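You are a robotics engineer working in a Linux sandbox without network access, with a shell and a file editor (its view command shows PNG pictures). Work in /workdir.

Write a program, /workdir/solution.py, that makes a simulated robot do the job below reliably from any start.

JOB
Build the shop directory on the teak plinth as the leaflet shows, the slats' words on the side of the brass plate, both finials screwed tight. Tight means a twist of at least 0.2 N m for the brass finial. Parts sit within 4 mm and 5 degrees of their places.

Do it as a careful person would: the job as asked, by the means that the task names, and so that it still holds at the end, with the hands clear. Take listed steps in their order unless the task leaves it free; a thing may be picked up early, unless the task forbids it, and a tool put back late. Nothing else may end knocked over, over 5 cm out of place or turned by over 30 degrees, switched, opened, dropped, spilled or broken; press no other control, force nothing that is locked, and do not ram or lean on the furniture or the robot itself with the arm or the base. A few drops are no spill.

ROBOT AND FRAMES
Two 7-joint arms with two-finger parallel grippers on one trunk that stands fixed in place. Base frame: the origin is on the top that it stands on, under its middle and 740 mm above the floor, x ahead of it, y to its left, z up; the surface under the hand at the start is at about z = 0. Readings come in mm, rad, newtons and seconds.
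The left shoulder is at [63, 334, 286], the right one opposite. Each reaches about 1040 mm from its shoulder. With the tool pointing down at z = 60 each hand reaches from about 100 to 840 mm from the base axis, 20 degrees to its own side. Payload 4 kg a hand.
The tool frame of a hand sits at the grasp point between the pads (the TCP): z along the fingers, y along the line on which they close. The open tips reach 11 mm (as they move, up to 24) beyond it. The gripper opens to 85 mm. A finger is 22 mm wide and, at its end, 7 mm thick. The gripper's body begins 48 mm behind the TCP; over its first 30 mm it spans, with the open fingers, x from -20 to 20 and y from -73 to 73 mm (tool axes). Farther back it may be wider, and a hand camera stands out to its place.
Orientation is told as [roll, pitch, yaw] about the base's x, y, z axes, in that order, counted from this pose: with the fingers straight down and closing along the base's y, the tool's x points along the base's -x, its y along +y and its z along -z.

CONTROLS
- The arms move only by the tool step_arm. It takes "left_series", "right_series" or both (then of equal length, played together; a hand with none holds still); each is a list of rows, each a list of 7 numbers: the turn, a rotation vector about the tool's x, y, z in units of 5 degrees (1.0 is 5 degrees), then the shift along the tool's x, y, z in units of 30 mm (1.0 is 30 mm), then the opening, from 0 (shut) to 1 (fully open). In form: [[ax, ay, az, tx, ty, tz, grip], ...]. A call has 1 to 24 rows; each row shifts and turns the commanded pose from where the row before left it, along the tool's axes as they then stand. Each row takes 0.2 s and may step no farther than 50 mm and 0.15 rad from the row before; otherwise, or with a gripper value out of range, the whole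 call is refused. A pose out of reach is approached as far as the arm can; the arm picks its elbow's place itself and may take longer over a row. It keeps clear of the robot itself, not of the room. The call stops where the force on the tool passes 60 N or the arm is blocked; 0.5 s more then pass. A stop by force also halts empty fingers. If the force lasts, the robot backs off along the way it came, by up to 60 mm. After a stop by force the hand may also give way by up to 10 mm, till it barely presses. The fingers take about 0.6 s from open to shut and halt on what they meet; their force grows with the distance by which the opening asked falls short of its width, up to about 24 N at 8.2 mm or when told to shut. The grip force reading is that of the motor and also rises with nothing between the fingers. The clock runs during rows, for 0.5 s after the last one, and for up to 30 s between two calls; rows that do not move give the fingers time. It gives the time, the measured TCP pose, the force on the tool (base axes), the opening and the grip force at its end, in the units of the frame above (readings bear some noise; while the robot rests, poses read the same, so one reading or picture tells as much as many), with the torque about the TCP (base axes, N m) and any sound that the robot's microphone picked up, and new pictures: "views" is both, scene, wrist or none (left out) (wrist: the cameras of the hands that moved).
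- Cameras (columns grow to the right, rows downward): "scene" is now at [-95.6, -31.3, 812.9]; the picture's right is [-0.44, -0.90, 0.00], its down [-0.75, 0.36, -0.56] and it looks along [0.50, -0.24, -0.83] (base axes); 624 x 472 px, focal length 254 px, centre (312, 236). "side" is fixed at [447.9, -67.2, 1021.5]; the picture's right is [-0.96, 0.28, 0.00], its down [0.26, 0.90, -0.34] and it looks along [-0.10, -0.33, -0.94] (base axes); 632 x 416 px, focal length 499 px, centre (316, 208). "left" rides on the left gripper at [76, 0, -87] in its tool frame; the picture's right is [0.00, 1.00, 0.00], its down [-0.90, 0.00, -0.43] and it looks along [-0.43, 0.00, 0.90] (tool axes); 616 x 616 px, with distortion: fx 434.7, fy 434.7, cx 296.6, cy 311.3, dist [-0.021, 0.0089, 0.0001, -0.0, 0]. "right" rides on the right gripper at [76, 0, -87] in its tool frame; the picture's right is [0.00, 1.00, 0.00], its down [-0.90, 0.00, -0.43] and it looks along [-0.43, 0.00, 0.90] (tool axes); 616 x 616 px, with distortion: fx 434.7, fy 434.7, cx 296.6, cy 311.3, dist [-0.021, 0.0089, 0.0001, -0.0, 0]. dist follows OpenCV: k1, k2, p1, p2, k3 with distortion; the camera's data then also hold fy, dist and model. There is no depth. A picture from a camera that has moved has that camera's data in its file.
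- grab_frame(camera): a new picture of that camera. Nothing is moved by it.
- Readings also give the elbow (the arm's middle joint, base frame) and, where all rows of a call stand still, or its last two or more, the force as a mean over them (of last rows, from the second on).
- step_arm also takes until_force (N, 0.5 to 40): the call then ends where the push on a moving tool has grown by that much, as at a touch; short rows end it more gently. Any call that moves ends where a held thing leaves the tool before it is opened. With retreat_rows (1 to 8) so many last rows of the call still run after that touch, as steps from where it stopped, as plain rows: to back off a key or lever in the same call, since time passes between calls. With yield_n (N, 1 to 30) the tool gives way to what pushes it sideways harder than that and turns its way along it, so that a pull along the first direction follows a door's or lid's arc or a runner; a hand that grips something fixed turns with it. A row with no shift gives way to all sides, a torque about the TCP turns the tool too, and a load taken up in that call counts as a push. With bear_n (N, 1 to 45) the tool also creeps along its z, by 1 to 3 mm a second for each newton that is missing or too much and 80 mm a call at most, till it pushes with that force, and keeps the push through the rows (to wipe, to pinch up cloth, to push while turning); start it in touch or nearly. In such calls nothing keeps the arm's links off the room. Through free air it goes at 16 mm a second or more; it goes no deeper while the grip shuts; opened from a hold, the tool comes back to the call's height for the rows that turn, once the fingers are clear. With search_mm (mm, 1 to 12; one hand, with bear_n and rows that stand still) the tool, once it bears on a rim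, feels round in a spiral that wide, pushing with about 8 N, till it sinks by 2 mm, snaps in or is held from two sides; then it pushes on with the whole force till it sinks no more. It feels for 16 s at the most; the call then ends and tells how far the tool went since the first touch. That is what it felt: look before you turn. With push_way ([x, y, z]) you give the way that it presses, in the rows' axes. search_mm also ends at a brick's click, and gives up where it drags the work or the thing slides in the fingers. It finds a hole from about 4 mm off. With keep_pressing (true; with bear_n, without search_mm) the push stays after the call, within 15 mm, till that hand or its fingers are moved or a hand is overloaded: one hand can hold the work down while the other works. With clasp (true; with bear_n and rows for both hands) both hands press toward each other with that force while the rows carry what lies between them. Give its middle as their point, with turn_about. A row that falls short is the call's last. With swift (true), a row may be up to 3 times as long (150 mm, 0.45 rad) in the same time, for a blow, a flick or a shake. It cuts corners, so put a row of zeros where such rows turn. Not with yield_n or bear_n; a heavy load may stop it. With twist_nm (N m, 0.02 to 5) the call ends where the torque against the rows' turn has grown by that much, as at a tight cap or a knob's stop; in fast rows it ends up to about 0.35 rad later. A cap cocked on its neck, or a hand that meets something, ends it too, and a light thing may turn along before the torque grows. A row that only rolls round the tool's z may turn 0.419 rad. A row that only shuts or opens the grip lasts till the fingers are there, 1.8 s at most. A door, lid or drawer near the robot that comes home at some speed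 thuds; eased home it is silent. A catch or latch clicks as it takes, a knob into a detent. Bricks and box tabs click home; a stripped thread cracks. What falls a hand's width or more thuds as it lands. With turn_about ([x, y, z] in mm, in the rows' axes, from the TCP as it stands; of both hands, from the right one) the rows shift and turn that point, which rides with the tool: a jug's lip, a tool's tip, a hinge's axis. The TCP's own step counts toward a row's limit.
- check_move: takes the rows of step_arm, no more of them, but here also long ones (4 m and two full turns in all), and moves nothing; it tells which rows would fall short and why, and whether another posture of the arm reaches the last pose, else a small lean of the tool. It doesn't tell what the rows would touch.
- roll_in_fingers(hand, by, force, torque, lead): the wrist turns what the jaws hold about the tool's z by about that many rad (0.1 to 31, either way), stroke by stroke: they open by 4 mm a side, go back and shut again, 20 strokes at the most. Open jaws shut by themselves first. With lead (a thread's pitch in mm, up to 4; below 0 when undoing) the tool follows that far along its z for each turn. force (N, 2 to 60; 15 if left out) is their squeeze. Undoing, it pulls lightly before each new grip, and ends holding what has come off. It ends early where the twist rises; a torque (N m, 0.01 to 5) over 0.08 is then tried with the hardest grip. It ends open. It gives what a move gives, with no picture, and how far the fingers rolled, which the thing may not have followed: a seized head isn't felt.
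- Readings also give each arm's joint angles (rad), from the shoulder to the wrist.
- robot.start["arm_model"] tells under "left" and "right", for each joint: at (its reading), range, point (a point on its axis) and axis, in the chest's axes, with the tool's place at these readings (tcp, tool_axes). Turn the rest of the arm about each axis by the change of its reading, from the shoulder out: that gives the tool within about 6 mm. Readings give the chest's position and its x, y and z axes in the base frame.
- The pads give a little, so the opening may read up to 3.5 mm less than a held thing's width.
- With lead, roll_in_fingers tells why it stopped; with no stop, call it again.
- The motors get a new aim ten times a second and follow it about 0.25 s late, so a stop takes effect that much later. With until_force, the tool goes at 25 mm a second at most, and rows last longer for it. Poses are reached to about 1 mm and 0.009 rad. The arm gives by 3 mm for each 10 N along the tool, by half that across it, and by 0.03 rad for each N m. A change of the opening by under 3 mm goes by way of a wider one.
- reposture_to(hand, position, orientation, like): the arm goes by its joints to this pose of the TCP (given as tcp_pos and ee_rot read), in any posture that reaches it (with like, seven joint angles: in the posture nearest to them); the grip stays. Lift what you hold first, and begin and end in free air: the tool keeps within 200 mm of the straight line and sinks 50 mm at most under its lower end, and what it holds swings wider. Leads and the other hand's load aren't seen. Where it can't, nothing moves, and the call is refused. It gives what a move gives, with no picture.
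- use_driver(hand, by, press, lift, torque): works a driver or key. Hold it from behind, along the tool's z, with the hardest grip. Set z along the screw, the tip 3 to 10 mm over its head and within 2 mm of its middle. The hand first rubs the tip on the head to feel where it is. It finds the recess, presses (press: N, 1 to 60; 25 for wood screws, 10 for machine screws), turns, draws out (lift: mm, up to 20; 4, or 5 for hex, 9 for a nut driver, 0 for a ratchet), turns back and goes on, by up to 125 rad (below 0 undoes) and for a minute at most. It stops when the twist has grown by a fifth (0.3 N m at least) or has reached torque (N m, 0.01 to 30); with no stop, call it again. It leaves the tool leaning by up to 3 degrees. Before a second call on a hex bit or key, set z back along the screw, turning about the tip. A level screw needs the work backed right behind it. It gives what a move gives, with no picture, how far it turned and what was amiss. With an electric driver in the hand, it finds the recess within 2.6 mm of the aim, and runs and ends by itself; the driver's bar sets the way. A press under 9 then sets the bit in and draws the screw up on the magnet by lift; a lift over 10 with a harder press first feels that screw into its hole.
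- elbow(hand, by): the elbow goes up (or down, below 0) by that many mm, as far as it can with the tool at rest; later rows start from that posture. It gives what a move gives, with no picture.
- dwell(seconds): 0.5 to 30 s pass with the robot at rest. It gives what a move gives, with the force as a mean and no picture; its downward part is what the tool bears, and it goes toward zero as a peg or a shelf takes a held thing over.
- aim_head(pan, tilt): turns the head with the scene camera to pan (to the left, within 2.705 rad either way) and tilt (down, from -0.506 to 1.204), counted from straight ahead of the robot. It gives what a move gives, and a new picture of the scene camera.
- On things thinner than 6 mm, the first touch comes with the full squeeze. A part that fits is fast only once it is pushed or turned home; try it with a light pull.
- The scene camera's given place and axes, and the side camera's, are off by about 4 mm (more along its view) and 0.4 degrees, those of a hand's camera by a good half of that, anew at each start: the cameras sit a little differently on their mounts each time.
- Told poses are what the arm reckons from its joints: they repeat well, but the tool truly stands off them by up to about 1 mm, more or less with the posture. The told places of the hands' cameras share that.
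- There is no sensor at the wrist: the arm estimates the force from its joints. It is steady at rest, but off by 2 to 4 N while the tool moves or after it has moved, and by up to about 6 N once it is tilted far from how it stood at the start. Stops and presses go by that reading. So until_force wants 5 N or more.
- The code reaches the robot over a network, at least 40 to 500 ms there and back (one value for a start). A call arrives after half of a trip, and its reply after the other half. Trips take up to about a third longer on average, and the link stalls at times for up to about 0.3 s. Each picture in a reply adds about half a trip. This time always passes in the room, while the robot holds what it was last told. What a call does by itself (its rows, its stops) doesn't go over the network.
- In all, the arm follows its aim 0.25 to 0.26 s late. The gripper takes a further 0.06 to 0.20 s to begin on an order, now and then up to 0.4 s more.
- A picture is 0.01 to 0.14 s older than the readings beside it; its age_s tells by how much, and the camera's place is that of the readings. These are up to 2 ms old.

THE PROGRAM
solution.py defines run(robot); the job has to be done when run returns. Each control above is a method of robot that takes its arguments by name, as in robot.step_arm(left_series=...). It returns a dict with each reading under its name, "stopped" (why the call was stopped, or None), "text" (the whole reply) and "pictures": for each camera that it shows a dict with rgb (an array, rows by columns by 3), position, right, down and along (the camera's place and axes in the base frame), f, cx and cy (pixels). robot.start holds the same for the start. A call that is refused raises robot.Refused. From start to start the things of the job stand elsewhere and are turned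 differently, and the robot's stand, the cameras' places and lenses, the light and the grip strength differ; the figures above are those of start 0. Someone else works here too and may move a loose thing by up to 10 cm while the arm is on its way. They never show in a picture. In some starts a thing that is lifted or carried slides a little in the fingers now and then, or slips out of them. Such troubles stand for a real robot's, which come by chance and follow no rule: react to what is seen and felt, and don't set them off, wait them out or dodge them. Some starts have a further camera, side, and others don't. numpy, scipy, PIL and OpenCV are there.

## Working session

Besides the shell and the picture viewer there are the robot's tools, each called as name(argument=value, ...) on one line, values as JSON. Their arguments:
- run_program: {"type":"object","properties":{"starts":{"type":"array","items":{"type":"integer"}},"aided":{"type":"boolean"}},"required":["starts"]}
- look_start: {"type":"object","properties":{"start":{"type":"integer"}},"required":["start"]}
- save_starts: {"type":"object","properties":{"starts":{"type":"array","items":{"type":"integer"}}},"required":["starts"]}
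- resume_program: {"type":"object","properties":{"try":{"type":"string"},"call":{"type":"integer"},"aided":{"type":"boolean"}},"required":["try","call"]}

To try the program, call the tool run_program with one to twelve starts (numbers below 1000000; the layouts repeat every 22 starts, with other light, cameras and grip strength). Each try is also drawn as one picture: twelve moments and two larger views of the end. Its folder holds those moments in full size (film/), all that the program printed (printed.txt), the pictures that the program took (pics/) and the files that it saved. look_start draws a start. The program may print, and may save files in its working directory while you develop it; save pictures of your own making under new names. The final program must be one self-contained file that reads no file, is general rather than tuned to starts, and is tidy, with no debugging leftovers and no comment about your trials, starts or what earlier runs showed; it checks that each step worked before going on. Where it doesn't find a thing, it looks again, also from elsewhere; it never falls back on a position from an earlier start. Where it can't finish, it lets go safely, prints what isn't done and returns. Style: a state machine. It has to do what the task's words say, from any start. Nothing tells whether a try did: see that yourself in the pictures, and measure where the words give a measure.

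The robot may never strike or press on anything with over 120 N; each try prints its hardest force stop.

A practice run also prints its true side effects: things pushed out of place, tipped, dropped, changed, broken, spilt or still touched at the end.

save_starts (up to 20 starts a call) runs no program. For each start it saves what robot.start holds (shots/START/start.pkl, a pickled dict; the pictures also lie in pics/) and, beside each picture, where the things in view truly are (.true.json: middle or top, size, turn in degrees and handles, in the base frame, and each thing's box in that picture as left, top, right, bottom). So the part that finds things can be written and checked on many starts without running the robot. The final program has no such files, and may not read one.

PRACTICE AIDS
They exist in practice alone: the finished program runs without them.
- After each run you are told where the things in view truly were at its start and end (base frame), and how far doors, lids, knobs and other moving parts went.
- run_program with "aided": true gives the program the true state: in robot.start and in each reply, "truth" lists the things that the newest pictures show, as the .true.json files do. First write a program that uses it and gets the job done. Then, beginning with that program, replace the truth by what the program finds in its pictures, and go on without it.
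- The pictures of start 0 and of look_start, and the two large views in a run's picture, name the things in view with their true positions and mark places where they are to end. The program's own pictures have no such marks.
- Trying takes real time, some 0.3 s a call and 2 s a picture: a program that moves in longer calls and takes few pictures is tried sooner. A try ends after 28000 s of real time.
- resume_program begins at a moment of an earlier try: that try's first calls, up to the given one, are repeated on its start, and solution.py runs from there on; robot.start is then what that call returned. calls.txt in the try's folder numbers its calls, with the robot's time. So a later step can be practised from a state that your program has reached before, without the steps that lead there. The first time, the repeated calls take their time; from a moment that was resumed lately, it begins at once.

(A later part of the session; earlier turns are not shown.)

```bash
cd /workdir && cat src/h_work.py
```

```text
# ---------------------------------------------------------------- looking and handling

PARKS = {"left": (-50, 150, 470), "right": (-45, 430, 380)}
SURVEY_BEARINGS = {"left": (-65,), "right": (60, 22, -16, -55, -95)}
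TABLE_MIDDLE, TABLE_RADIUS = vec(280, -330, 0), 680.0
APPROACH, LIFT, LEEWAY, RUN_UP = 60.0, 40.0, 40.0, 24.0
MOST_LEAN, MOST_TRIES = math.radians(55), 2
LOWEST_TOOL, WORK_OPENING = 112.0, 46.0


def viewpoint(point, side, slant, distance):
    """The tool's pose that shows a point from a side; with a negative slant the hand is on the point's side of it."""
    tool = tool_down((0, 0, 0), side + math.pi * (slant < 0), CAMERA_TILT - slant - 0.1)
    eye = point + distance * (math.sin(abs(slant)) * direction(side) + math.cos(slant) * UP)
    return tool.shifted(eye - tool @ CAMERA_MOUNT.p)


def approach_opening(part, grasp, pose):
    return part.width(grasp) + (18 if pose.tilt < 0.05 else 26)


def loose_grasps(part, relief):
    """All grasps across the part as it lies that leave the hand room, each with a cost and the part's pose."""
    long = np.eye(3)[part.size.argmax()]
    offsets = (0, -20, 20, -42, 42, -56, 56, -66, 66) if part.size.max() > 100 else (0,)
    for pose, axis, sign in itertools.product(part.guises(part.pose), np.flatnonzero(part.size < 50), (1, -1)):
        across, down = sign * np.eye(3)[axis], -pose.R[2]
        if abs(across @ down) > 0.75:
            continue
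        for lean, offset, depth in itertools.product((0, -0.35, 0.35, -0.66, 0.66, -0.91, 0.91), offsets, (10, 4, 0)):
            along = turn(across * lean) @ unit(down - across * (across @ down))
            grasp = Pose(long * offset, np.column_stack([np.cross(across, along), across, along]))
            grasp = grasp.backed(tip_reach(part.width(grasp)) - depth)
            rise = max(0.0, 0.8 - relief.hand_gap(pose @ grasp, part.width(grasp))) / (along @ down)
            grasp = grasp.backed(rise)
            x, _, z = (grasp.inverse() @ part.bulk).T
            bitten = tip_reach(part.width(grasp)) - z[np.abs(x) < 18].min(initial=100)
            fouls = (z < -44) & (np.abs(x) < 26) | (z < -76) & (x > -57) & (x < 104)
            if (rise < 9 and bitten > 3.5 and not fouls.any() and (pose @ grasp).lean < MOST_LEAN
                    and relief.hand_gap(pose @ grasp, approach_opening(part, grasp, pose)) > 0.3
                    and relief.hand_gap((pose @ grasp).backed(APPROACH), FULL_OPENING) > 0):
                yield abs(offset) + 60 * abs(lean) + 3 * (10 - depth + rise), pose, grasp


class Workplace:
    """The two arms at the table, and what they know of it."""

    def __init__(self, robot):
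        self.robot = robot
        self.left, self.right = self.arms = Arm(robot, "left"), Arm(robot, "right")
        self.plinth = Plinth()
        self.rack, self.holder = Thing("slat rack", RACK_SIZE, "pine"), Thing("post holder", HOLDER_SIZE, "pine")
        self.posts = [Post("first post", -1), Post("second post", 1)]
        self.slats = [Slat(colour) for colour in SLAT_ORDER]
        self.rail = Rail()
        self.finials = [Finial("first finial", -1), Finial("second finial", 1)]
        self.parts = [*self.posts, *self.slats, self.rail, *self.finials]
        self.room = Room([self.plinth, self.rack, self.holder, *self.parts])
        for arm in self.arms:
            parked = self.parking(self.other(arm))
            hand = parked @ box([0, 50], [0], range(0, -310, -40))
            arm.neighbours = np.vstack([TRUNK, self.other(arm).forearm(parked), hand])

    def other(self, arm):
        return self.left if arm is self.right else self.right

    # Travelling

    def station(self, arm, degrees, radius, z, lean=0.0):
        bearing = math.radians(degrees)
        return tool_down(at_height(arm.shoulder + radius * direction(bearing), z), bearing, lean)

    def parking(self, arm):
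        return self.station(arm, *PARKS[arm.side])

    def straighten(self, arm):
        arm.straighten(not arm.load and self.room.relief().gap(arm.pose @ hand_points(round(arm.opening)), 12.5) > 15)

    def go(self, arm, goal):
        """Takes a hand to a pose, over all that stands in the way. Returns whether there was such a way.

        The left arm, whose elbow is near the wall, travels by its joints.
        """
        self.straighten(arm)
        relief = self.room.relief(without=[arm.load])
        plain = arm.plain(arm.aim) and arm.plain(goal) and abs(arm.joints[[2, 4]]).max() < 1.3
        if (arm is self.left or not plain) and arm.hop(goal, relief):
            return True
        for rank in range(3):
            routes = arm.routes(goal, relief)
            if rank < len(routes) and arm.cruise(routes[rank]):
                self.straighten(arm)
                return True
        return False

    def draw_back(self, arm):
        inward = unit(at_height(arm.shoulder - arm.aim.p, 0))
        any(self.go(arm, arm.aim.shifted(80 * turn(UP * yaw) @ inward + UP * rise))
            for rise in (80, 0) for yaw in (0, 1, -1, math.pi))

    def start_afresh(self, arm):
        """Takes a hand to its parking place, if it can by the joints."""
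        if not arm.hop(self.parking(arm), self.room.relief(without=[arm.load])):
            self.go(arm, self.parking(arm))

    def travel(self, arm, goal):
        """Takes a hand to a pose, if need be by a detour."""
        for remedy in (self.draw_back, self.start_afresh):
            if self.go(arm, goal):
                return
            remedy(arm)
        if not self.go(arm, goal):
            raise Trouble(f"the {arm.side} arm finds no way to {np.round(goal.p)}")

    def park(self, arm):
        if norm(arm.pose.p - self.parking(arm).p) > 20:
            self.travel(arm, self.parking(arm))

    def make_way_for(self, arm):
        self.park(self.other(arm))

    def nearer_arms(self, point):
        tool = tool_down(at_height(point, max(point[2], 40)), heading(point - self.right.shoulder))
        return [self.right, self.left] if self.right.reaches(tool, 1) or point[1] < -290 else [self.left, self.right]

    # Looking

    def survey(self):
        """Views of the whole table from high up."""
        views = []
        for arm in self.arms:
            pictures = []
            if arm.mount is not None:
                self.make_way_for(arm)
            arm.set_opening(FULL_OPENING)
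            for degrees in SURVEY_BEARINGS[arm.side]:
                if self.go(arm, self.station(arm, degrees, 340, 450, 0.6)):
                    pictures.append(arm.picture())
            if arm.mount is None:
                arm.calibrate(pictures)
            views += [arm.look(picture) for picture in pictures]
            self.park(arm)
        for view in views:
            self.room.absorb(view)
        self.room.outline_table()
        return views

    def look_at(self, thing, point, side, slant, distance, suits):
        """A view of a point from as nearly the given side, slant and distance as can be had, or None.

        suits tells whether a line from the point to the camera will do.
        """
        relief, sights, hand = self.room.relief(), self.room.relief(without=[thing]), hand_points(85)
        arms, refusals = self.nearer_arms(point), 0
        options = itertools.product((0, 1), np.arange(-9, 9) * 0.35, (slant, slant - 0.2, -min(slant, 0.5)),
                                    (1, 1.25, 1.6))
        for index, aside, tip, scale in sorted(options, key=lambda o: (
                3 * o[0] + abs(o[1]) + 0.5 * (o[2] != slant) + 0.3 * (o[2] < 0) + 1.5 * o[3])):
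            arm, tool = arms[index], viewpoint(point, side + aside, tip, scale * distance)
            eye = tool @ CAMERA_MOUNT.p
            if (suits(eye - point) and arm.reaches(tool, 0.5) and arm.leeway(tool) > LEEWAY and refusals < 12
                    and relief.gap(tool @ hand, 17.5) > 20 and sights.in_sight(point, eye)):
                self.make_way_for(arm)
                arm.set_opening(FULL_OPENING)
                if self.go(arm, tool):
                    view = arm.look()
                    self.room.absorb(view)
                    for part in self.parts:
                        if part.fitted and thing is self.plinth:
                            view.hide(part.pose @ corners(part.size + 4))
                    return view
                refusals += 1
        return None

    def close_views(self, thing, pose, aside):
        """Up to two views of a thing, from well apart as seen along its length, turned aside from the usual ones."""
        point, views = thing.focus(pose), []
        along = at_height(pose.R[:, thing.size.argmax()], 0) * (thing.size.max() > 100)
        across = np.eye(3) - np.outer(along, along)

        def suits(sight):
            return all(angle_between(across @ sight, across @ (view.camera.p - point)) > 0.45 for view in views)

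        for side, slant, distance in thing.viewing(pose, heading(point - self.nearer_arms(point)[0].shoulder)):
            views += filter(None, [self.look_at(thing, point, side + aside, slant, distance, suits)])
        return views

    def best_fit(self, views, thing, guess):
        """The merit and the pose of the best fit at a guess or, failing that, around it."""
        fits = [thing.refine(views, guess)]
        if fits[0][0] < thing.sure or norm(fits[0][1].p - guess.p) > 12:
            fits += [thing.refine(views, seed) for seed in candidates(views, thing, guess.p, 170, self.room)[:4]]
        return max((fit for fit in fits if not self.room.taken(thing, fit[1])), key=lambda fit: fit[0],
                   default=(0.0, guess))

    def sight(self, thing, guess):
        """Looks closely for a thing near a guess. Returns the views that showed it, or None."""
        for aside in (0, 0.5, -0.5):
            views = self.close_views(thing, guess, aside)
            merit, pose = self.best_fit(views, thing, guess) if views else (0.0, guess)
            as_viewed = norm(thing.focus(pose) - thing.focus(guess)) < 50 and abs(pose.top[2]) == abs(guess.top[2])
            if merit > thing.sure and as_viewed:
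                thing.adopt(pose)
                self.room.explain(thing)
                return views
            if merit < 0.6 * thing.sure:
                break
            guess = pose
        return None

    def locate(self, thing, *guesses):
        """Finds a thing where it is expected, or else anywhere on the table. Returns the views that showed it."""
        def surveyed():
            yield from candidates(self.survey(), thing, TABLE_MIDDLE, TABLE_RADIUS, self.room)[:4]

        for guess in itertools.chain(filter(None, [*guesses, thing.pose]), surveyed()):
            views = self.sight(thing, guess)
            if views:
                return views
        raise Trouble(f"the {thing.name} is nowhere to be seen")

    def store_of(self, part):
        return {Post: self.holder, Slat: self.rack}.get(type(part))

    def take_stock(self, but=None):
        """Surveys the table and notes roughly where each loose thing is."""
        views = self.survey()
        things = [self.rack, self.holder, *(part for part in self.parts if not part.fitted and part is not but)]
        for thing in things:
            thing.pose = None
        for thing in things if self.plinth.pose else [self.plinth, *things]:
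            store = self.store_of(thing)
            area = (store.pose.p, store.size.max() / 2) if store and store.pose else (TABLE_MIDDLE, TABLE_RADIUS)
            for pose in (candidates(views, thing, *area, self.room, thing.rests[:1])
                         or candidates(views, thing, TABLE_MIDDLE, TABLE_RADIUS, self.room))[:1]:
                thing.adopt(pose, self.plinth.pose)
                self.room.explain(thing)
        self.centre_holder()

    def centre_holder(self):
        """The posts in their holder show better where it is than its own faint colour does."""
        ends = [post.pose.p for post in self.posts if post.pose and post.pose.top[2] and not post.handled]
        if len(ends) == 2 and abs(norm(ends[0] - ends[1]) - HOLDER_PITCH) < 8:
            self.holder.adopt(self.holder.resting(np.mean(ends, 0), heading(ends[0] - ends[1]), UPRIGHT))
            self.room.explain(self.holder)

    # Planning

    def fitting_end(self, grasp, home):
        """The tool's pose at which the part is let go: a slat drops the last of the way down its grooves."""
        end = self.plinth.pose @ home @ grasp
        return Pose(at_height(end.p, max(end.p[2], LOWEST_TOOL)), end.R)

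    def fitting_grasps(self, part, pose, relief, spare):
        """The grasps with which the right hand could take the part from a pose to its home, the best first."""
        arm, plans = self.right, []
        for rank, grasp in enumerate(part.grasps if pose.R[2, 2] > 0.985 else []):
            tool = pose @ grasp
            if (part.tries(tool) < MOST_TRIES
                    and all(arm.reaches(way, spare) and arm.leeway(way) > spare * LEEWAY
                            for way in (tool, tool.backed(APPROACH), tool.shifted(UP * LIFT)))
                    and relief.hand_gap(tool, approach_opening(part, grasp, pose)) > 0.3
                    and relief.hand_gap(tool.backed(APPROACH), FULL_OPENING) > 0):
                ends = [(home, self.fitting_end(grasp, home)) for home in part.homes()]
                rolls = [(abs(arm.roll(end) - part.best_roll), home) for home, end in ends if arm.reaches(end)]
                for roll, home in sorted(rolls, key=lambda entry: entry[0])[:1]:
                    cost = part.grasp_cost(rank) + part.tries(tool) + 0.2 * (roll + abs(arm.roll(tool)))
                    plans.append((cost, grasp, home))
        return [(grasp, home) for _, grasp, home in sorted(plans, key=lambda plan: plan[0])]

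    def plan_fitting(self, part):
        """A grasp and a home pose for fitting the part straight from where it is, or None."""
        self.make_way_for(self.right)
        self.right.set_opening(WORK_OPENING)
        for grasp, home in self.fitting_grasps(part, part.pose, self.room.relief(without=[part]), 0)[:6]:
            tool, end = part.pose @ grasp, self.fitting_end(grasp, home)
            if self.right.allows_tour([tool.backed(APPROACH), tool, tool.shifted(UP * LIFT)],
                                      [Pose(at_height(end.p, max(end.p[2] + 40, 260)), end.R), end]):
                return grasp, home
        return None

    def resting_places(self, arm, part, grasp, ups, relief, start):
        """Where an arm could set down a part that it has by a grasp, with one of the ups pointing up.

        The places with ample room to spare come first.
        """
        attitudes = [turn_onto(up, UP) for up in ups if Pose(R=turn_onto(up, UP) @ grasp.R).lean < MOST_LEAN]
        spots = sorted(self.room.open_spots(relief), key=lambda spot: (
            0.3 * norm(spot[0] - start) + 0.2 * norm(spot[0] - self.plinth.pose.p) - 2 * min(spot[1], 110)))
        for spare, (spot, _), attitude in itertools.product((1, 0.5), spots, attitudes):
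            margin = 25 * spare
            lowest = (part.resting(spot, 0, attitude) @ grasp @ hand_points(round(part.width(grasp))))[:, 2].min()
            poses = [part.resting(spot, k * math.pi / 8, attitude, max(0.0, 1 - lowest)) for k in range(16)]
            poses = [pose for pose in poses if relief.gap(pose @ part.bulk, margin) > -1]
            for pose in sorted(poses, key=lambda pose: abs(arm.roll(pose @ grasp))):
                tool = pose @ grasp
                if (all(arm.reaches(way, spare) and arm.leeway(way) > spare * LEEWAY
                        and relief.gap(way @ hand_points(opening), margin) > -1
                        for way, opening in ((tool, 50), (tool.backed(APPROACH), 85)))
                        and (pose.R[2, 2] < 0.99 or self.fitting_grasps(part, pose, relief, spare))):
                    yield pose
                    break

    def picks(self, part, relief):
        """The ways in which either arm could pick the part up, the easiest first."""
        options = [(cost + 12 * abs(arm.roll(pose @ grasp)) + 80 * rank + 40 * part.tries(pose @ grasp)
                    + 2 * max(0, 60 - arm.leeway(pose @ grasp)), arm, pose, grasp)
                   for cost, pose, grasp in loose_grasps(part, relief) if part.tries(pose @ grasp) < MOST_TRIES
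                   for rank, arm in enumerate(self.nearer_arms(pose.p))
                   if arm.reaches(pose @ grasp) and arm.reaches((pose @ grasp).backed(APPROACH))]
        return [option[1:] for option in sorted(options, key=lambda option: option[0])]

    @staticmethod
    def setting_down(tool):
        return [tool.shifted(UP * LIFT), tool, tool.backed(APPROACH)]

    def can_pick(self, arm, tool, *then):
        self.make_way_for(arm)
        return arm.allows_tour([tool.backed(APPROACH), tool, tool.shifted(UP * LIFT)], *then)

    # Handling

    def pick(self, arm, part, grasp):
        """Takes a last look from above the part, takes hold of it and lifts it. Until then it counts as a miss."""
        part.misses.append(part.pose @ grasp)
        self.make_way_for(arm)
        arm.set_opening(FULL_OPENING)
        self.travel(arm, (part.pose @ grasp).backed(APPROACH))
        view = arm.look()
        pose = part.polish([view], part.pose) if part.pose.tilt < 0.05 else part.pose
        in_view = cover(view, part, pose)[0][0].sum() > 200
        if norm(pose.p - part.pose.p) > 6 or in_view and likeness([view], part, pose) < 0.12:
            raise Trouble(f"the {part.name} is no longer where it was")
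        part.pose = pose
        arm.set_opening(approach_opening(part, grasp, pose))
        arm.move((pose @ grasp).backed(30))
        if arm.push(pose @ grasp, force=14, stride=5) > 3:
            raise Trouble(f"the fingers met something on their way to the {part.name}")
        arm.close_on(part, grasp)
        part.handled, part.misses = True, []
        self.room.vacate(part)
        arm.move(arm.aim.shifted(UP * LIFT), stride=10)

    def put_down(self, arm, pose):
        part, tool = arm.load, arm.carrying(pose)
        self.travel(arm, tool.shifted(UP * 20))
        arm.push(tool.shifted(-UP), force=12)
        arm.let_go()
        arm.move(arm.aim.backed(APPROACH), stride=12)
        part.pose = part.resting(pose.p, 0, Pose(R=pose.R).levelled().R)

    def set_aside(self, arm):
        """Puts down what an arm holds: upright if it can, else as it is held, and at worst right where it is."""
        part, grasp = arm.load, arm.held.inverse()
        relief = self.room.relief(without=[part])
        for up in (UP, part.pose.top):
            for pose in itertools.islice(self.resting_places(arm, part, grasp, [up], relief, arm.pose.p), 8):
                if arm.allows_tour(self.setting_down(pose @ grasp)):
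                    return self.put_down(arm, pose)
        arm.push(Pose(at_height(arm.aim.p, 20), arm.aim.R), force=8)
        arm.let_go()
        arm.move(arm.aim.backed(APPROACH), stride=12)

    def relay(self, part, ups):
        """Moves a part with one hand so that one of the ups points up. Returns whether there was a way."""
        relief, start, refusals = self.room.relief(without=[part]), part.pose, 0
        for arm, pose, grasp in self.picks(part, relief):
            places = (place for place in self.resting_places(arm, part, grasp, ups, relief, start.p)
                      if norm(place.p - start.p) > 60 or place.R[2] @ start.R[2] < 0.99)
            for place in itertools.islice(places, 4):
                if refusals > 40 or not self.can_pick(arm, pose @ grasp):
                    refusals += 1
                    break
                if self.can_pick(arm, pose @ grasp, self.setting_down(place @ grasp)):
                    part.pose = pose
                    self.pick(arm, part, grasp)
                    self.put_down(arm, place)
                    return True
                refusals += 1
        return False

    def shoves(self, part):
        """The ways to push a long part along its length until an end can be grasped: finger pose and shift."""
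        start, relief = part.pose, self.room.relief(without=[part])
        channel = self.room.relief(without=[part, self.rack])
        along = unit(at_height(start.R[:, part.size.argmax()], 0))
        floor = RACK_FLOOR if self.rack.pose and self.rack.contains(start.p) else 0.0
        for distance, way in itertools.product((40, 80), (along, -along)):
            extent, shift = part.bulk @ start.R.T @ way, (distance + RUN_UP - 11) * way
            ahead = start.p + np.outer(extent.max() + np.linspace(10, distance + 10, 9), way)
            moved = copy.copy(part)
            moved.pose = start.shifted(distance * way)
            if not (self.room.could_rest(channel, ahead, 0).all() and channel.gap(ahead, 5) > 0
                    and self.picks(moved, relief)):
                continue
            for aside, side, lean in itertools.product((0, 2.5, -2.5), (0, math.pi), (0, 0.4)):
                tip = start.p + (extent.min() - RUN_UP) * way + aside * np.cross(UP, way)
                tool = tool_down(tip, heading(way) + side, -lean * math.cos(side)).backed(tip_reach(0))
                tool = tool.shifted(UP * (max(start.p[2] - 4, floor + 2.5) - (tool @ hand_points(0))[:, 2].min()))
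                if (min(relief.hand_gap(tool.backed(back), 0) for back in (0, APPROACH)) > 0.3
                        and all(channel.hand_gap(tool.shifted(t * shift), 0) > 0.3 for t in np.linspace(0, 1, 12))):
                    yield tool, shift

    def nudge(self, part):
        """Pushes a part that lies hemmed in to where it can be grasped. Returns whether there was a way."""
        options = [(arm, tool, shift) for tool, shift in self.shoves(part) for arm in self.arms
                   if arm.reaches(tool) and arm.reaches(tool.shifted(shift))]
        options.sort(key=lambda option: norm(option[2]) - min(LEEWAY, option[0].leeway(option[1])))
        for arm, tool, shift in options[:12]:
            self.make_way_for(arm)
            end = tool.shifted(shift)
            if arm.allows_tour([tool.backed(APPROACH), tool, end, end.backed(APPROACH)]):
                arm.set_opening(0)
                self.travel(arm, tool.backed(APPROACH))
                arm.move(tool, stride=5, until_force=12)
                short = arm.push(end, force=8)
                part.pose = part.pose.shifted((norm(shift) - short - RUN_UP + 11) * unit(shift))
                loose = arm.aim.shifted(-5 * unit(shift))
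                arm.move(loose, loose.backed(APPROACH), stride=10)
                return True
        return False

    def meetings(self, giver, taker, gives, takes, slat, relief):
        """Poses in the air at which both arms could hold a slat, their hands forming a V."""
        attitude = turn_onto(-unit(gives.R[:, 2] + takes.R[:, 2]), UP)
        options = []
        for place, yaw in itertools.product(box(range(160, 460, 40), range(-260, 60, 40), (110, 170, 230)), range(24)):
            pose = Pose(place, turn(UP * yaw * math.pi / 12) @ attitude)
            hands = (giver, pose @ gives), (taker, pose @ takes)
            apart = unit(giver.wrist(pose @ gives) - taker.wrist(pose @ takes)) @ unit(giver.shoulder - taker.shoulder)
            if apart > 0.5 and relief.gap(pose @ slat.bulk, 25) > 30 and all(
                    arm.reaches(way, 1) and relief.gap(way @ hand_points(50), 25) > 20
                    for arm, tool in hands for way in (tool, tool.backed(APPROACH))):
                rolls = max(abs(arm.roll(tool)) for arm, tool in hands)
                options.append((rolls - 2 * apart + place[2] / 200 + norm(place - slat.pose.p) / 400, pose))
        return [pose for _, pose in sorted(options, key=lambda option: option[0])]

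    def hand_over(self, slat):
        """Stands up a slat that lies on a face, by passing it from hand to hand. Returns whether there was a way."""
        relief = self.room.relief(without=[slat])
        picks = [(arm, grasp) for arm, _, grasp in self.picks(slat, relief)
                 if abs(grasp.R[2, 1]) > 0.9 and abs(grasp.R[1, 2]) > 0.9 and grasp.p[0] * grasp.R[0, 0] > 30]
        for giver, gives in picks[:12]:
            taker = self.other(giver)
            takes = tool_down((-46 * np.sign(gives.p[0]), 0, 23), math.pi * (gives.p[0] > 0))
            if not self.can_pick(giver, slat.pose @ gives):
                continue
            for meeting in self.meetings(giver, taker, gives, takes, slat, relief)[:30:3]:
                if (self.can_pick(giver, slat.pose @ gives, [meeting @ gives, (meeting @ gives).backed(APPROACH)])
                        and taker.allows_tour([(meeting @ takes).backed(APPROACH), meeting @ takes])):
                    self.pick(giver, slat, gives)
                    self.travel(giver, meeting @ gives)
                    taker.set_opening(WORK_OPENING)
                    self.travel(taker, (meeting @ takes).backed(APPROACH))
                    taker.move(meeting @ takes, stride=8, until_force=14)
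                    taker.close_on(slat, takes)
                    giver.let_go()
                    giver.move(giver.aim.backed(APPROACH), stride=12)
                    taker.follow([], 1)
                    self.park(giver)
                    self.set_aside(taker)
                    return True
        return False
```

```bash
cd /workdir && cat src/i_job.py
```

```text
# ---------------------------------------------------------------- the job

MOST_TROUBLES, MOST_ROUNDS, MOST_STROKES = 8, 16, 15
FINIAL_TORQUE, THREAD_LEAD, MOST_SLIDE = 0.3, 1.0, 18.0


class State(enum.Enum):
    TAKE_STOCK, FIND_PLINTH, CHOOSE, LOCATE, PLAN, REGRASP, FIT, SCREW, RECOVER, LEAVE, DONE = range(11)


class Job(Workplace):
    """The state machine: each state's method does one step and returns the next state."""

    def __init__(self, robot):
        super().__init__(robot)
        self.part = self.plan = None
        self.stock_taken = False
        self.troubles = self.rounds = 0

    def run(self):
        state = State.TAKE_STOCK
        while state is not State.DONE:
            try:
                state = getattr(self, "on_" + state.name.lower())()
            except (Trouble, self.robot.Refused) as trouble:
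                print(f"Trouble: {trouble}.")
                self.troubles += 1
                state = State.RECOVER if self.troubles <= MOST_TROUBLES else State.LEAVE

    def on_take_stock(self):
        self.take_stock(but=self.part)
        self.stock_taken = True
        return State.FIND_PLINTH

    def on_find_plinth(self):
        views = self.locate(self.plinth)
        if not any(part.fitted for part in self.parts):
            front, back = (self.plate_share(views, side) for side in (-1, 1))
            if abs(front - back) < 0.15:
                raise Trouble("the brass plate does not show")
            if back > front:
                self.plinth.pose = self.plinth.pose @ Pose(R=HALF_TURN)
        self.move_fitted_parts()
        return State.CHOOSE

    def on_choose(self):
        part = next((part for part in self.parts if not part.fitted), None)
        if part is not self.part:
            self.part, self.troubles, self.rounds = part, 0, 0
            if isinstance(part, Slat) and part.pose:
                part.adopt(part.pose, self.plinth.pose)
            if part is self.posts[0] and all(post.pose for post in self.posts):
                part.pose, self.posts[1].pose = sorted((post.pose for post in self.posts),
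                                                       key=lambda pose: norm(pose.p - self.right.shoulder))
        return State.LOCATE if part else State.LEAVE

    def on_locate(self):
        self.rounds += 1
        if self.rounds > MOST_ROUNDS:
            return State.LEAVE
        part, home = self.part, self.plinth.pose @ self.part.home
        by_home = part.pose and 15 < norm(part.pose.p - home.p) and norm((part.pose.p - home.p)[:2]) < 40
        expected = part.pose
        views = self.locate(part, home if by_home else None)
        if expected and self.store_of(part) and not part.handled and norm(part.pose.p - expected.p) > 25:
            return State.TAKE_STOCK
        if part.sits(self.plinth.pose.inverse() @ part.pose):
            part.fitted, part.pose = True, Pose(home.p, part.pose.R)
            print(f"The {part.name} is in place.")
            return State.CHOOSE
        if isinstance(part, Slat):
            part.read &= bool(expected and norm(part.pose.p - expected.p) < 15 and part.pose.angle_to(expected) < 0.3)
            part.read_words(views)
        return State.SCREW if isinstance(part, Finial) and norm(part.pose.p - home.p) < 13 else State.PLAN

    def on_plan(self):
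        part = self.part
        self.plan = self.plan_fitting(part)
        if self.plan and isinstance(part, Slat) and not part.read:
            return State.PLAN if self.read_words(part) else State.REGRASP
        return State.FIT if self.plan else State.REGRASP

    def on_regrasp(self):
        part = self.part
        if not (self.relay(part, [UP]) or isinstance(part, Slat) and self.hand_over(part)
                or self.relay(part, part.halfway_ups) or self.relay(part, [part.pose.top])
                or not isinstance(part, Finial) and self.nudge(part)):
            raise Trouble(f"no hand can get at the {part.name}")
        return State.LOCATE

    def on_fit(self):
        part, (grasp, home) = self.part, self.plan
        self.pick(self.right, part, grasp)
        fit = {Post: self.fit_post, Slat: self.fit_slat, Rail: self.fit_rail, Finial: self.fit_finial}[type(part)]
        return fit(part, home)

    def on_screw(self):
        """Each stroke starts with the wrist wound back, so that the elbow need not swing."""
        arm, finial = self.right, self.part
        place = at_height(finial.pose.p, (self.plinth.pose @ finial.home).p[2] + 16.5)
        tool, stopped = tool_down(place, heading(place - arm.shoulder) + finial.best_roll), None
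        if not arm.load:
            self.make_way_for(arm)
            arm.set_opening(WORK_OPENING)
            self.travel(arm, tool.backed(APPROACH))
            arm.move(tool, stride=8, until_force=14)
        arm.load = None
        for _ in range(MOST_STROKES):
            stopped = arm.roll_screw(max(0.5, arm.roll(arm.pose) + finial.best_roll), FINIAL_TORQUE, THREAD_LEAD)
            if stopped:
                break
            arm.roll_to(tool)
            arm.straighten(clear=False)
        arm.set_opening(WORK_OPENING)
        arm.move(arm.aim.backed(APPROACH))
        finial.pose, finial.tight = self.plinth.pose @ finial.home, "torque asked for" in (stopped or "")
        if not finial.tight:
            raise Trouble(f"the {finial.name} did not screw on ({stopped})")
        return State.LOCATE

    def on_recover(self):
        """After every second trouble with a part the whole table is looked over again."""
        for arm in self.arms:
            self.free_hand(arm)
        return State.FIND_PLINTH if self.stock_taken and self.troubles % 2 else State.TAKE_STOCK

    def on_leave(self):
        for step, arm in itertools.product((self.free_hand, self.park), self.arms):
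            try:
                step(arm)
            except (Trouble, self.robot.Refused) as trouble:
                print(f"Trouble while leaving: {trouble}.")
        missing = [part.name for part in self.parts if not part.fitted]
        print(f"Not done: {', '.join(missing)}." if missing else "The directory is built.")
        return State.DONE

    # Steps shared by the states

    def plate_share(self, views, side):
        """How much a long side of the plinth looks like the one with the plate; looked at anew if no view shows it."""
        plinth, normal = self.plinth, side * self.plinth.pose.R[:, 1]

        def suits(sight):
            return sight @ normal > PLINTH_SIZE[1] / 2 + 35

        views = [view for view in views if suits(view.camera.p - plinth.pose.p)] or list(
            filter(None, [self.look_at(plinth, plinth.pose.p, heading(normal), 0.6, 300, suits)]))
        return plinth.plate_share(views, side) if views else 0.0

    def move_fitted_parts(self):
        for part in self.parts:
            if part.fitted:
                part.pose = self.plinth.pose @ part.home

    def free_hand(self, arm):
        """Draws a hand back from whatever it was doing, and puts down what it holds."""
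        if arm.load:
            arm.move(arm.aim.shifted(UP * 10), stride=10)
            self.set_aside(arm)
        else:
            arm.set_opening(max(arm.opening + 6, 20))
            if self.room.relief().gap(arm.pose @ hand_points(85), 17.5) < 20:
                arm.move(arm.aim.backed(40), stride=12)

    def read_words(self, slat):
        """Looks at a slat's faces until one shows its words. Returns whether one did."""
        for _ in range(2):
            front = -slat.pose.R[:, 1]
            view = self.look_at(slat, slat.pose.p, heading(front), 0.9, 220, lambda sight: slat.legible(sight, front))
            if view:
                slat.pose = slat.polish([view], slat.pose)
                slat.read_words([view])
            if slat.read or not view:
                break
        return slat.read

    def measure_load(self, views):
        """Corrects how the right hand is believed to hold its load, and leaves the load out of the views."""
        arm = self.right
        held, share = arm.load.in_hand([view.from_tool() for view in views], arm.held)
        if share < 0.4:
            raise Trouble(f"the {arm.load.name} does not sit in the fingers as it should")
        arm.held = held
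        for view in views:
            view.hide(view.tool @ held @ corners(arm.load.size + 2))
        return share

    def measure_socket(self, views, post):
        """The plinth's pose, shifted so that a post's socket is where the right hand's camera shows it."""
        pose, share = fit_edges(views, PLINTH_EDGES, self.plinth.pose, (2, 2, 0, 0, 0, 0.01))
        if share < 0.3:
            raise Trouble("the plinth is no longer where it was")
        self.plinth.pose = pose
        return fit_edges(views, SOCKET_EDGES[self.posts.index(post)], pose, (0.5, 0.5, 0, 0, 0, 0), (3, 2, 2))[0]

    def measure_frame(self, view, part, edges):
        """The plinth's pose, shifted so that a fitted part is where the right hand's camera shows it."""
        expected = self.plinth.pose @ part.home
        seen, share = fit_edges([view], edges, expected, (2, 2, 0.3, 0, 0, 0.003), (8, 5, 3, 2, 2))
        if share < 0.45:
            raise Trouble(f"the {part.name} is no longer where it was")
        return self.plinth.pose.shifted(seen.p - expected.p)

    def peck(self, touch, underside, misses, depth):
        """Tries the load around the pose where it would just touch, until it sinks in. Returns whether it did."""
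        arm = self.right
        for miss in misses:
            arm.steer(touch.shifted(miss + UP * 4), arm.held @ (-UP * underside))
            arm.push(arm.aim.shifted(-UP * (depth + 9)), force=8, stride=1.5)
            if arm.pose.p[2] < touch.p[2] - depth:
                return True
            arm.rise_to(touch.p[2] + 4)
        return False

    def let_go_at_home(self, part, home, clear):
        self.right.let_go()
        part.pose = self.plinth.pose @ home
        self.right.rise_to(clear, stride=15)
        return State.LOCATE

    def check_lift(self, post):
        """Notes how far a post has slid in the fingers as it was lifted, and sets it back if that is far."""
        arm = self.right
        before, arm.held = arm.held, post.slid(arm.look().from_tool(), arm.held)
        slide = norm(arm.held.p - before.p)
        if slide > MOST_SLIDE and arm.push(arm.aim.shifted(UP * (slide - LIFT - 3)), force=8, stride=2) < 7:
            arm.let_go()
            arm.move(arm.aim.backed(APPROACH), stride=12)
            raise Trouble(f"the {post.name} slid in the fingers")

    def fit_post(self, post, home):
        arm = self.right
        self.check_lift(post)
        self.travel(arm, arm.carrying(self.plinth.pose @ home).shifted(UP * (SOCKET_DEPTH + 50)))
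        arm.held = post.slid(arm.look().from_tool(), arm.held)
        for rings in (1, 2, 2):
            hover = arm.carrying(self.plinth.pose @ home).shifted(UP * (SOCKET_DEPTH + 30))
            to_camera, views = unit(at_height(hover.R[:, 0], 0)), []
            for shift in (-10, -3, 4):
                arm.move(hover.shifted(shift * to_camera), stride=8)
                views.append(arm.look())
            self.measure_load(views)
            seat = arm.carrying(self.measure_socket(views, post) @ home).shifted(0.3 * to_camera)
            if (self.peck(seat.shifted(UP * SOCKET_DEPTH), POST_SIZE[2] / 2, hexagons(1.3, rings), 4)
                    and arm.push(Pose(at_height(arm.aim.p, seat.p[2] - 5), arm.aim.R), force=12) < 11):
                return self.let_go_at_home(post, home, seat.p[2] + 78)
            arm.rise_to(hover.p[2])
        raise Trouble(f"the {post.name} does not go into its socket")

    def fit_slat(self, slat, home):
        """Puts the end away from the camera in first and eases that post aside, which makes room for the other."""
        arm = self.right
        side = np.sign(arm.held.inverse().p[0])
        mouth = Pose((0, 0, FRAME_TOP + SLAT_SIZE[2] / 2))
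        self.travel(arm, arm.carrying(self.plinth.pose @ mouth.shifted(UP * 32)))
        view = arm.look()
        self.measure_load([view])
        if arm.carrying(self.plinth.pose @ home).lean > 0.2:
            raise Trouble(f"the {slat.name} has swung in the fingers")
        frame = self.measure_frame(view, self.posts[int(side > 0)], POST_TOP_EDGES)

        def tool(x, z, pitch=0.0):
            first_end = vec(-side * SLAT_SIZE[0] / 2, 0, FRAME_TOP)
            pose = mouth.turned([0, -side * pitch, 0], first_end).shifted(vec(side * x, 0, z))
            return arm.carrying(frame @ pose)

        arm.move(tool(2.5, 26, 0.07), tool(2.5, 4, 0.07), stride=8)
        arm.move(tool(2.5, -5, 0.07), tool(-1.8, -5, 0.07), tool(-1.8, -5), tool(0, -8), stride=2)
        seat = arm.carrying(frame @ home)
        if arm.push(tool(0, -20), force=10) > 3 or arm.push(
                Pose(at_height(seat.p, max(seat.p[2] - 1, LOWEST_TOOL)), seat.R), force=12, stride=5) > 9:
            arm.rise_to(270)
            raise Trouble(f"the {slat.name} does not go into the grooves")
        return self.let_go_at_home(slat, home, 270)

    def fit_rail(self, rail, home):
        arm = self.right
        for miss in ((0, 0, 0), (0, 0, 0), (0, 0, 0.01), (0, 0, -0.01), (1.2, 0, 0), (-1.2, 0, 0)):
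            above = arm.carrying(self.plinth.pose @ home).shifted(UP * (STUD_LENGTH + 20))
            near = self.posts[int((self.plinth.pose.inverse() @ above).R[0, 0] > 0)]
            self.travel(arm, above.shifted(40 * above.R[:, 1]))
            view = arm.look()
            self.measure_load([view])
            frame = self.measure_frame(view, near, POST_TOP_EDGES)
            seat = arm.carrying(frame.turned(UP * miss[2], frame @ near.home.p).shifted(miss[0] * frame.R[:, 0]) @ home)
            tips = seat.shifted(UP * (STUD_LENGTH + 3))
            arm.move(tips.shifted(UP * 10), tips, stride=10)
            if arm.push(tips.shifted(-UP * 10), force=8, stride=2) < 2:
                if arm.push(seat.shifted(-UP * 3), force=10) < 6:
                    return self.let_go_at_home(rail, home, 290)
            arm.rise_to(above.p[2])
        raise Trouble("the top rail does not go over the studs")

    def fit_finial(self, finial, home):
        """Sets it on its stud, over which it sinks a little before the thread takes.

        A touch on the rail beside the stud tells how far it hangs out of the fingers.
        """
        arm, stud = self.right, Stud()
        expected = self.plinth.pose @ Pose(home.p + UP * (stud.size[2] - FINIAL_SIZE[2]) / 2)
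        inward = unit(at_height(self.plinth.pose.p - expected.p, 0))
        for _ in range(2):
            seat = arm.carrying(self.plinth.pose @ home)
            self.travel(arm, seat.shifted(UP * 35 - 25 * seat.R[:, 0]))
            seen = stud.find([arm.look()], expected)
            if seen is None:
                raise Trouble(f"the stud for the {finial.name} is no longer where it was")
            arm.move(seat.shifted(UP * 35 + 35 * inward), seat.shifted(UP * 15 + 35 * inward), stride=12)
            arm.push(seat.shifted(-UP * 8 + 35 * inward), force=8, stride=1.5)
            hang = arm.pose.p[2] - seat.p[2]
            arm.rise_to(arm.pose.p[2] + 18)
            if not -4 < hang < 12:
                raise Trouble(f"the {finial.name} does not sit in the fingers as it should")
            arm.held = arm.held.shifted(UP * hang)
            tip = arm.carrying(self.plinth.pose @ home).shifted(seen.p - expected.p + UP * stud.size[2])
            tip = tip.shifted(-0.9 * tip.R[:, 0])
            arm.move(tip.shifted(UP * 9))
            if self.peck(tip, FINIAL_SIZE[2] / 2, hexagons(1.8, 2), 2):
                return State.SCREW
            arm.rise_to(tip.p[2] + 25)
        raise Trouble(f"the {finial.name} does not go onto its stud")


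def run(robot):
    Job(robot).run()
```

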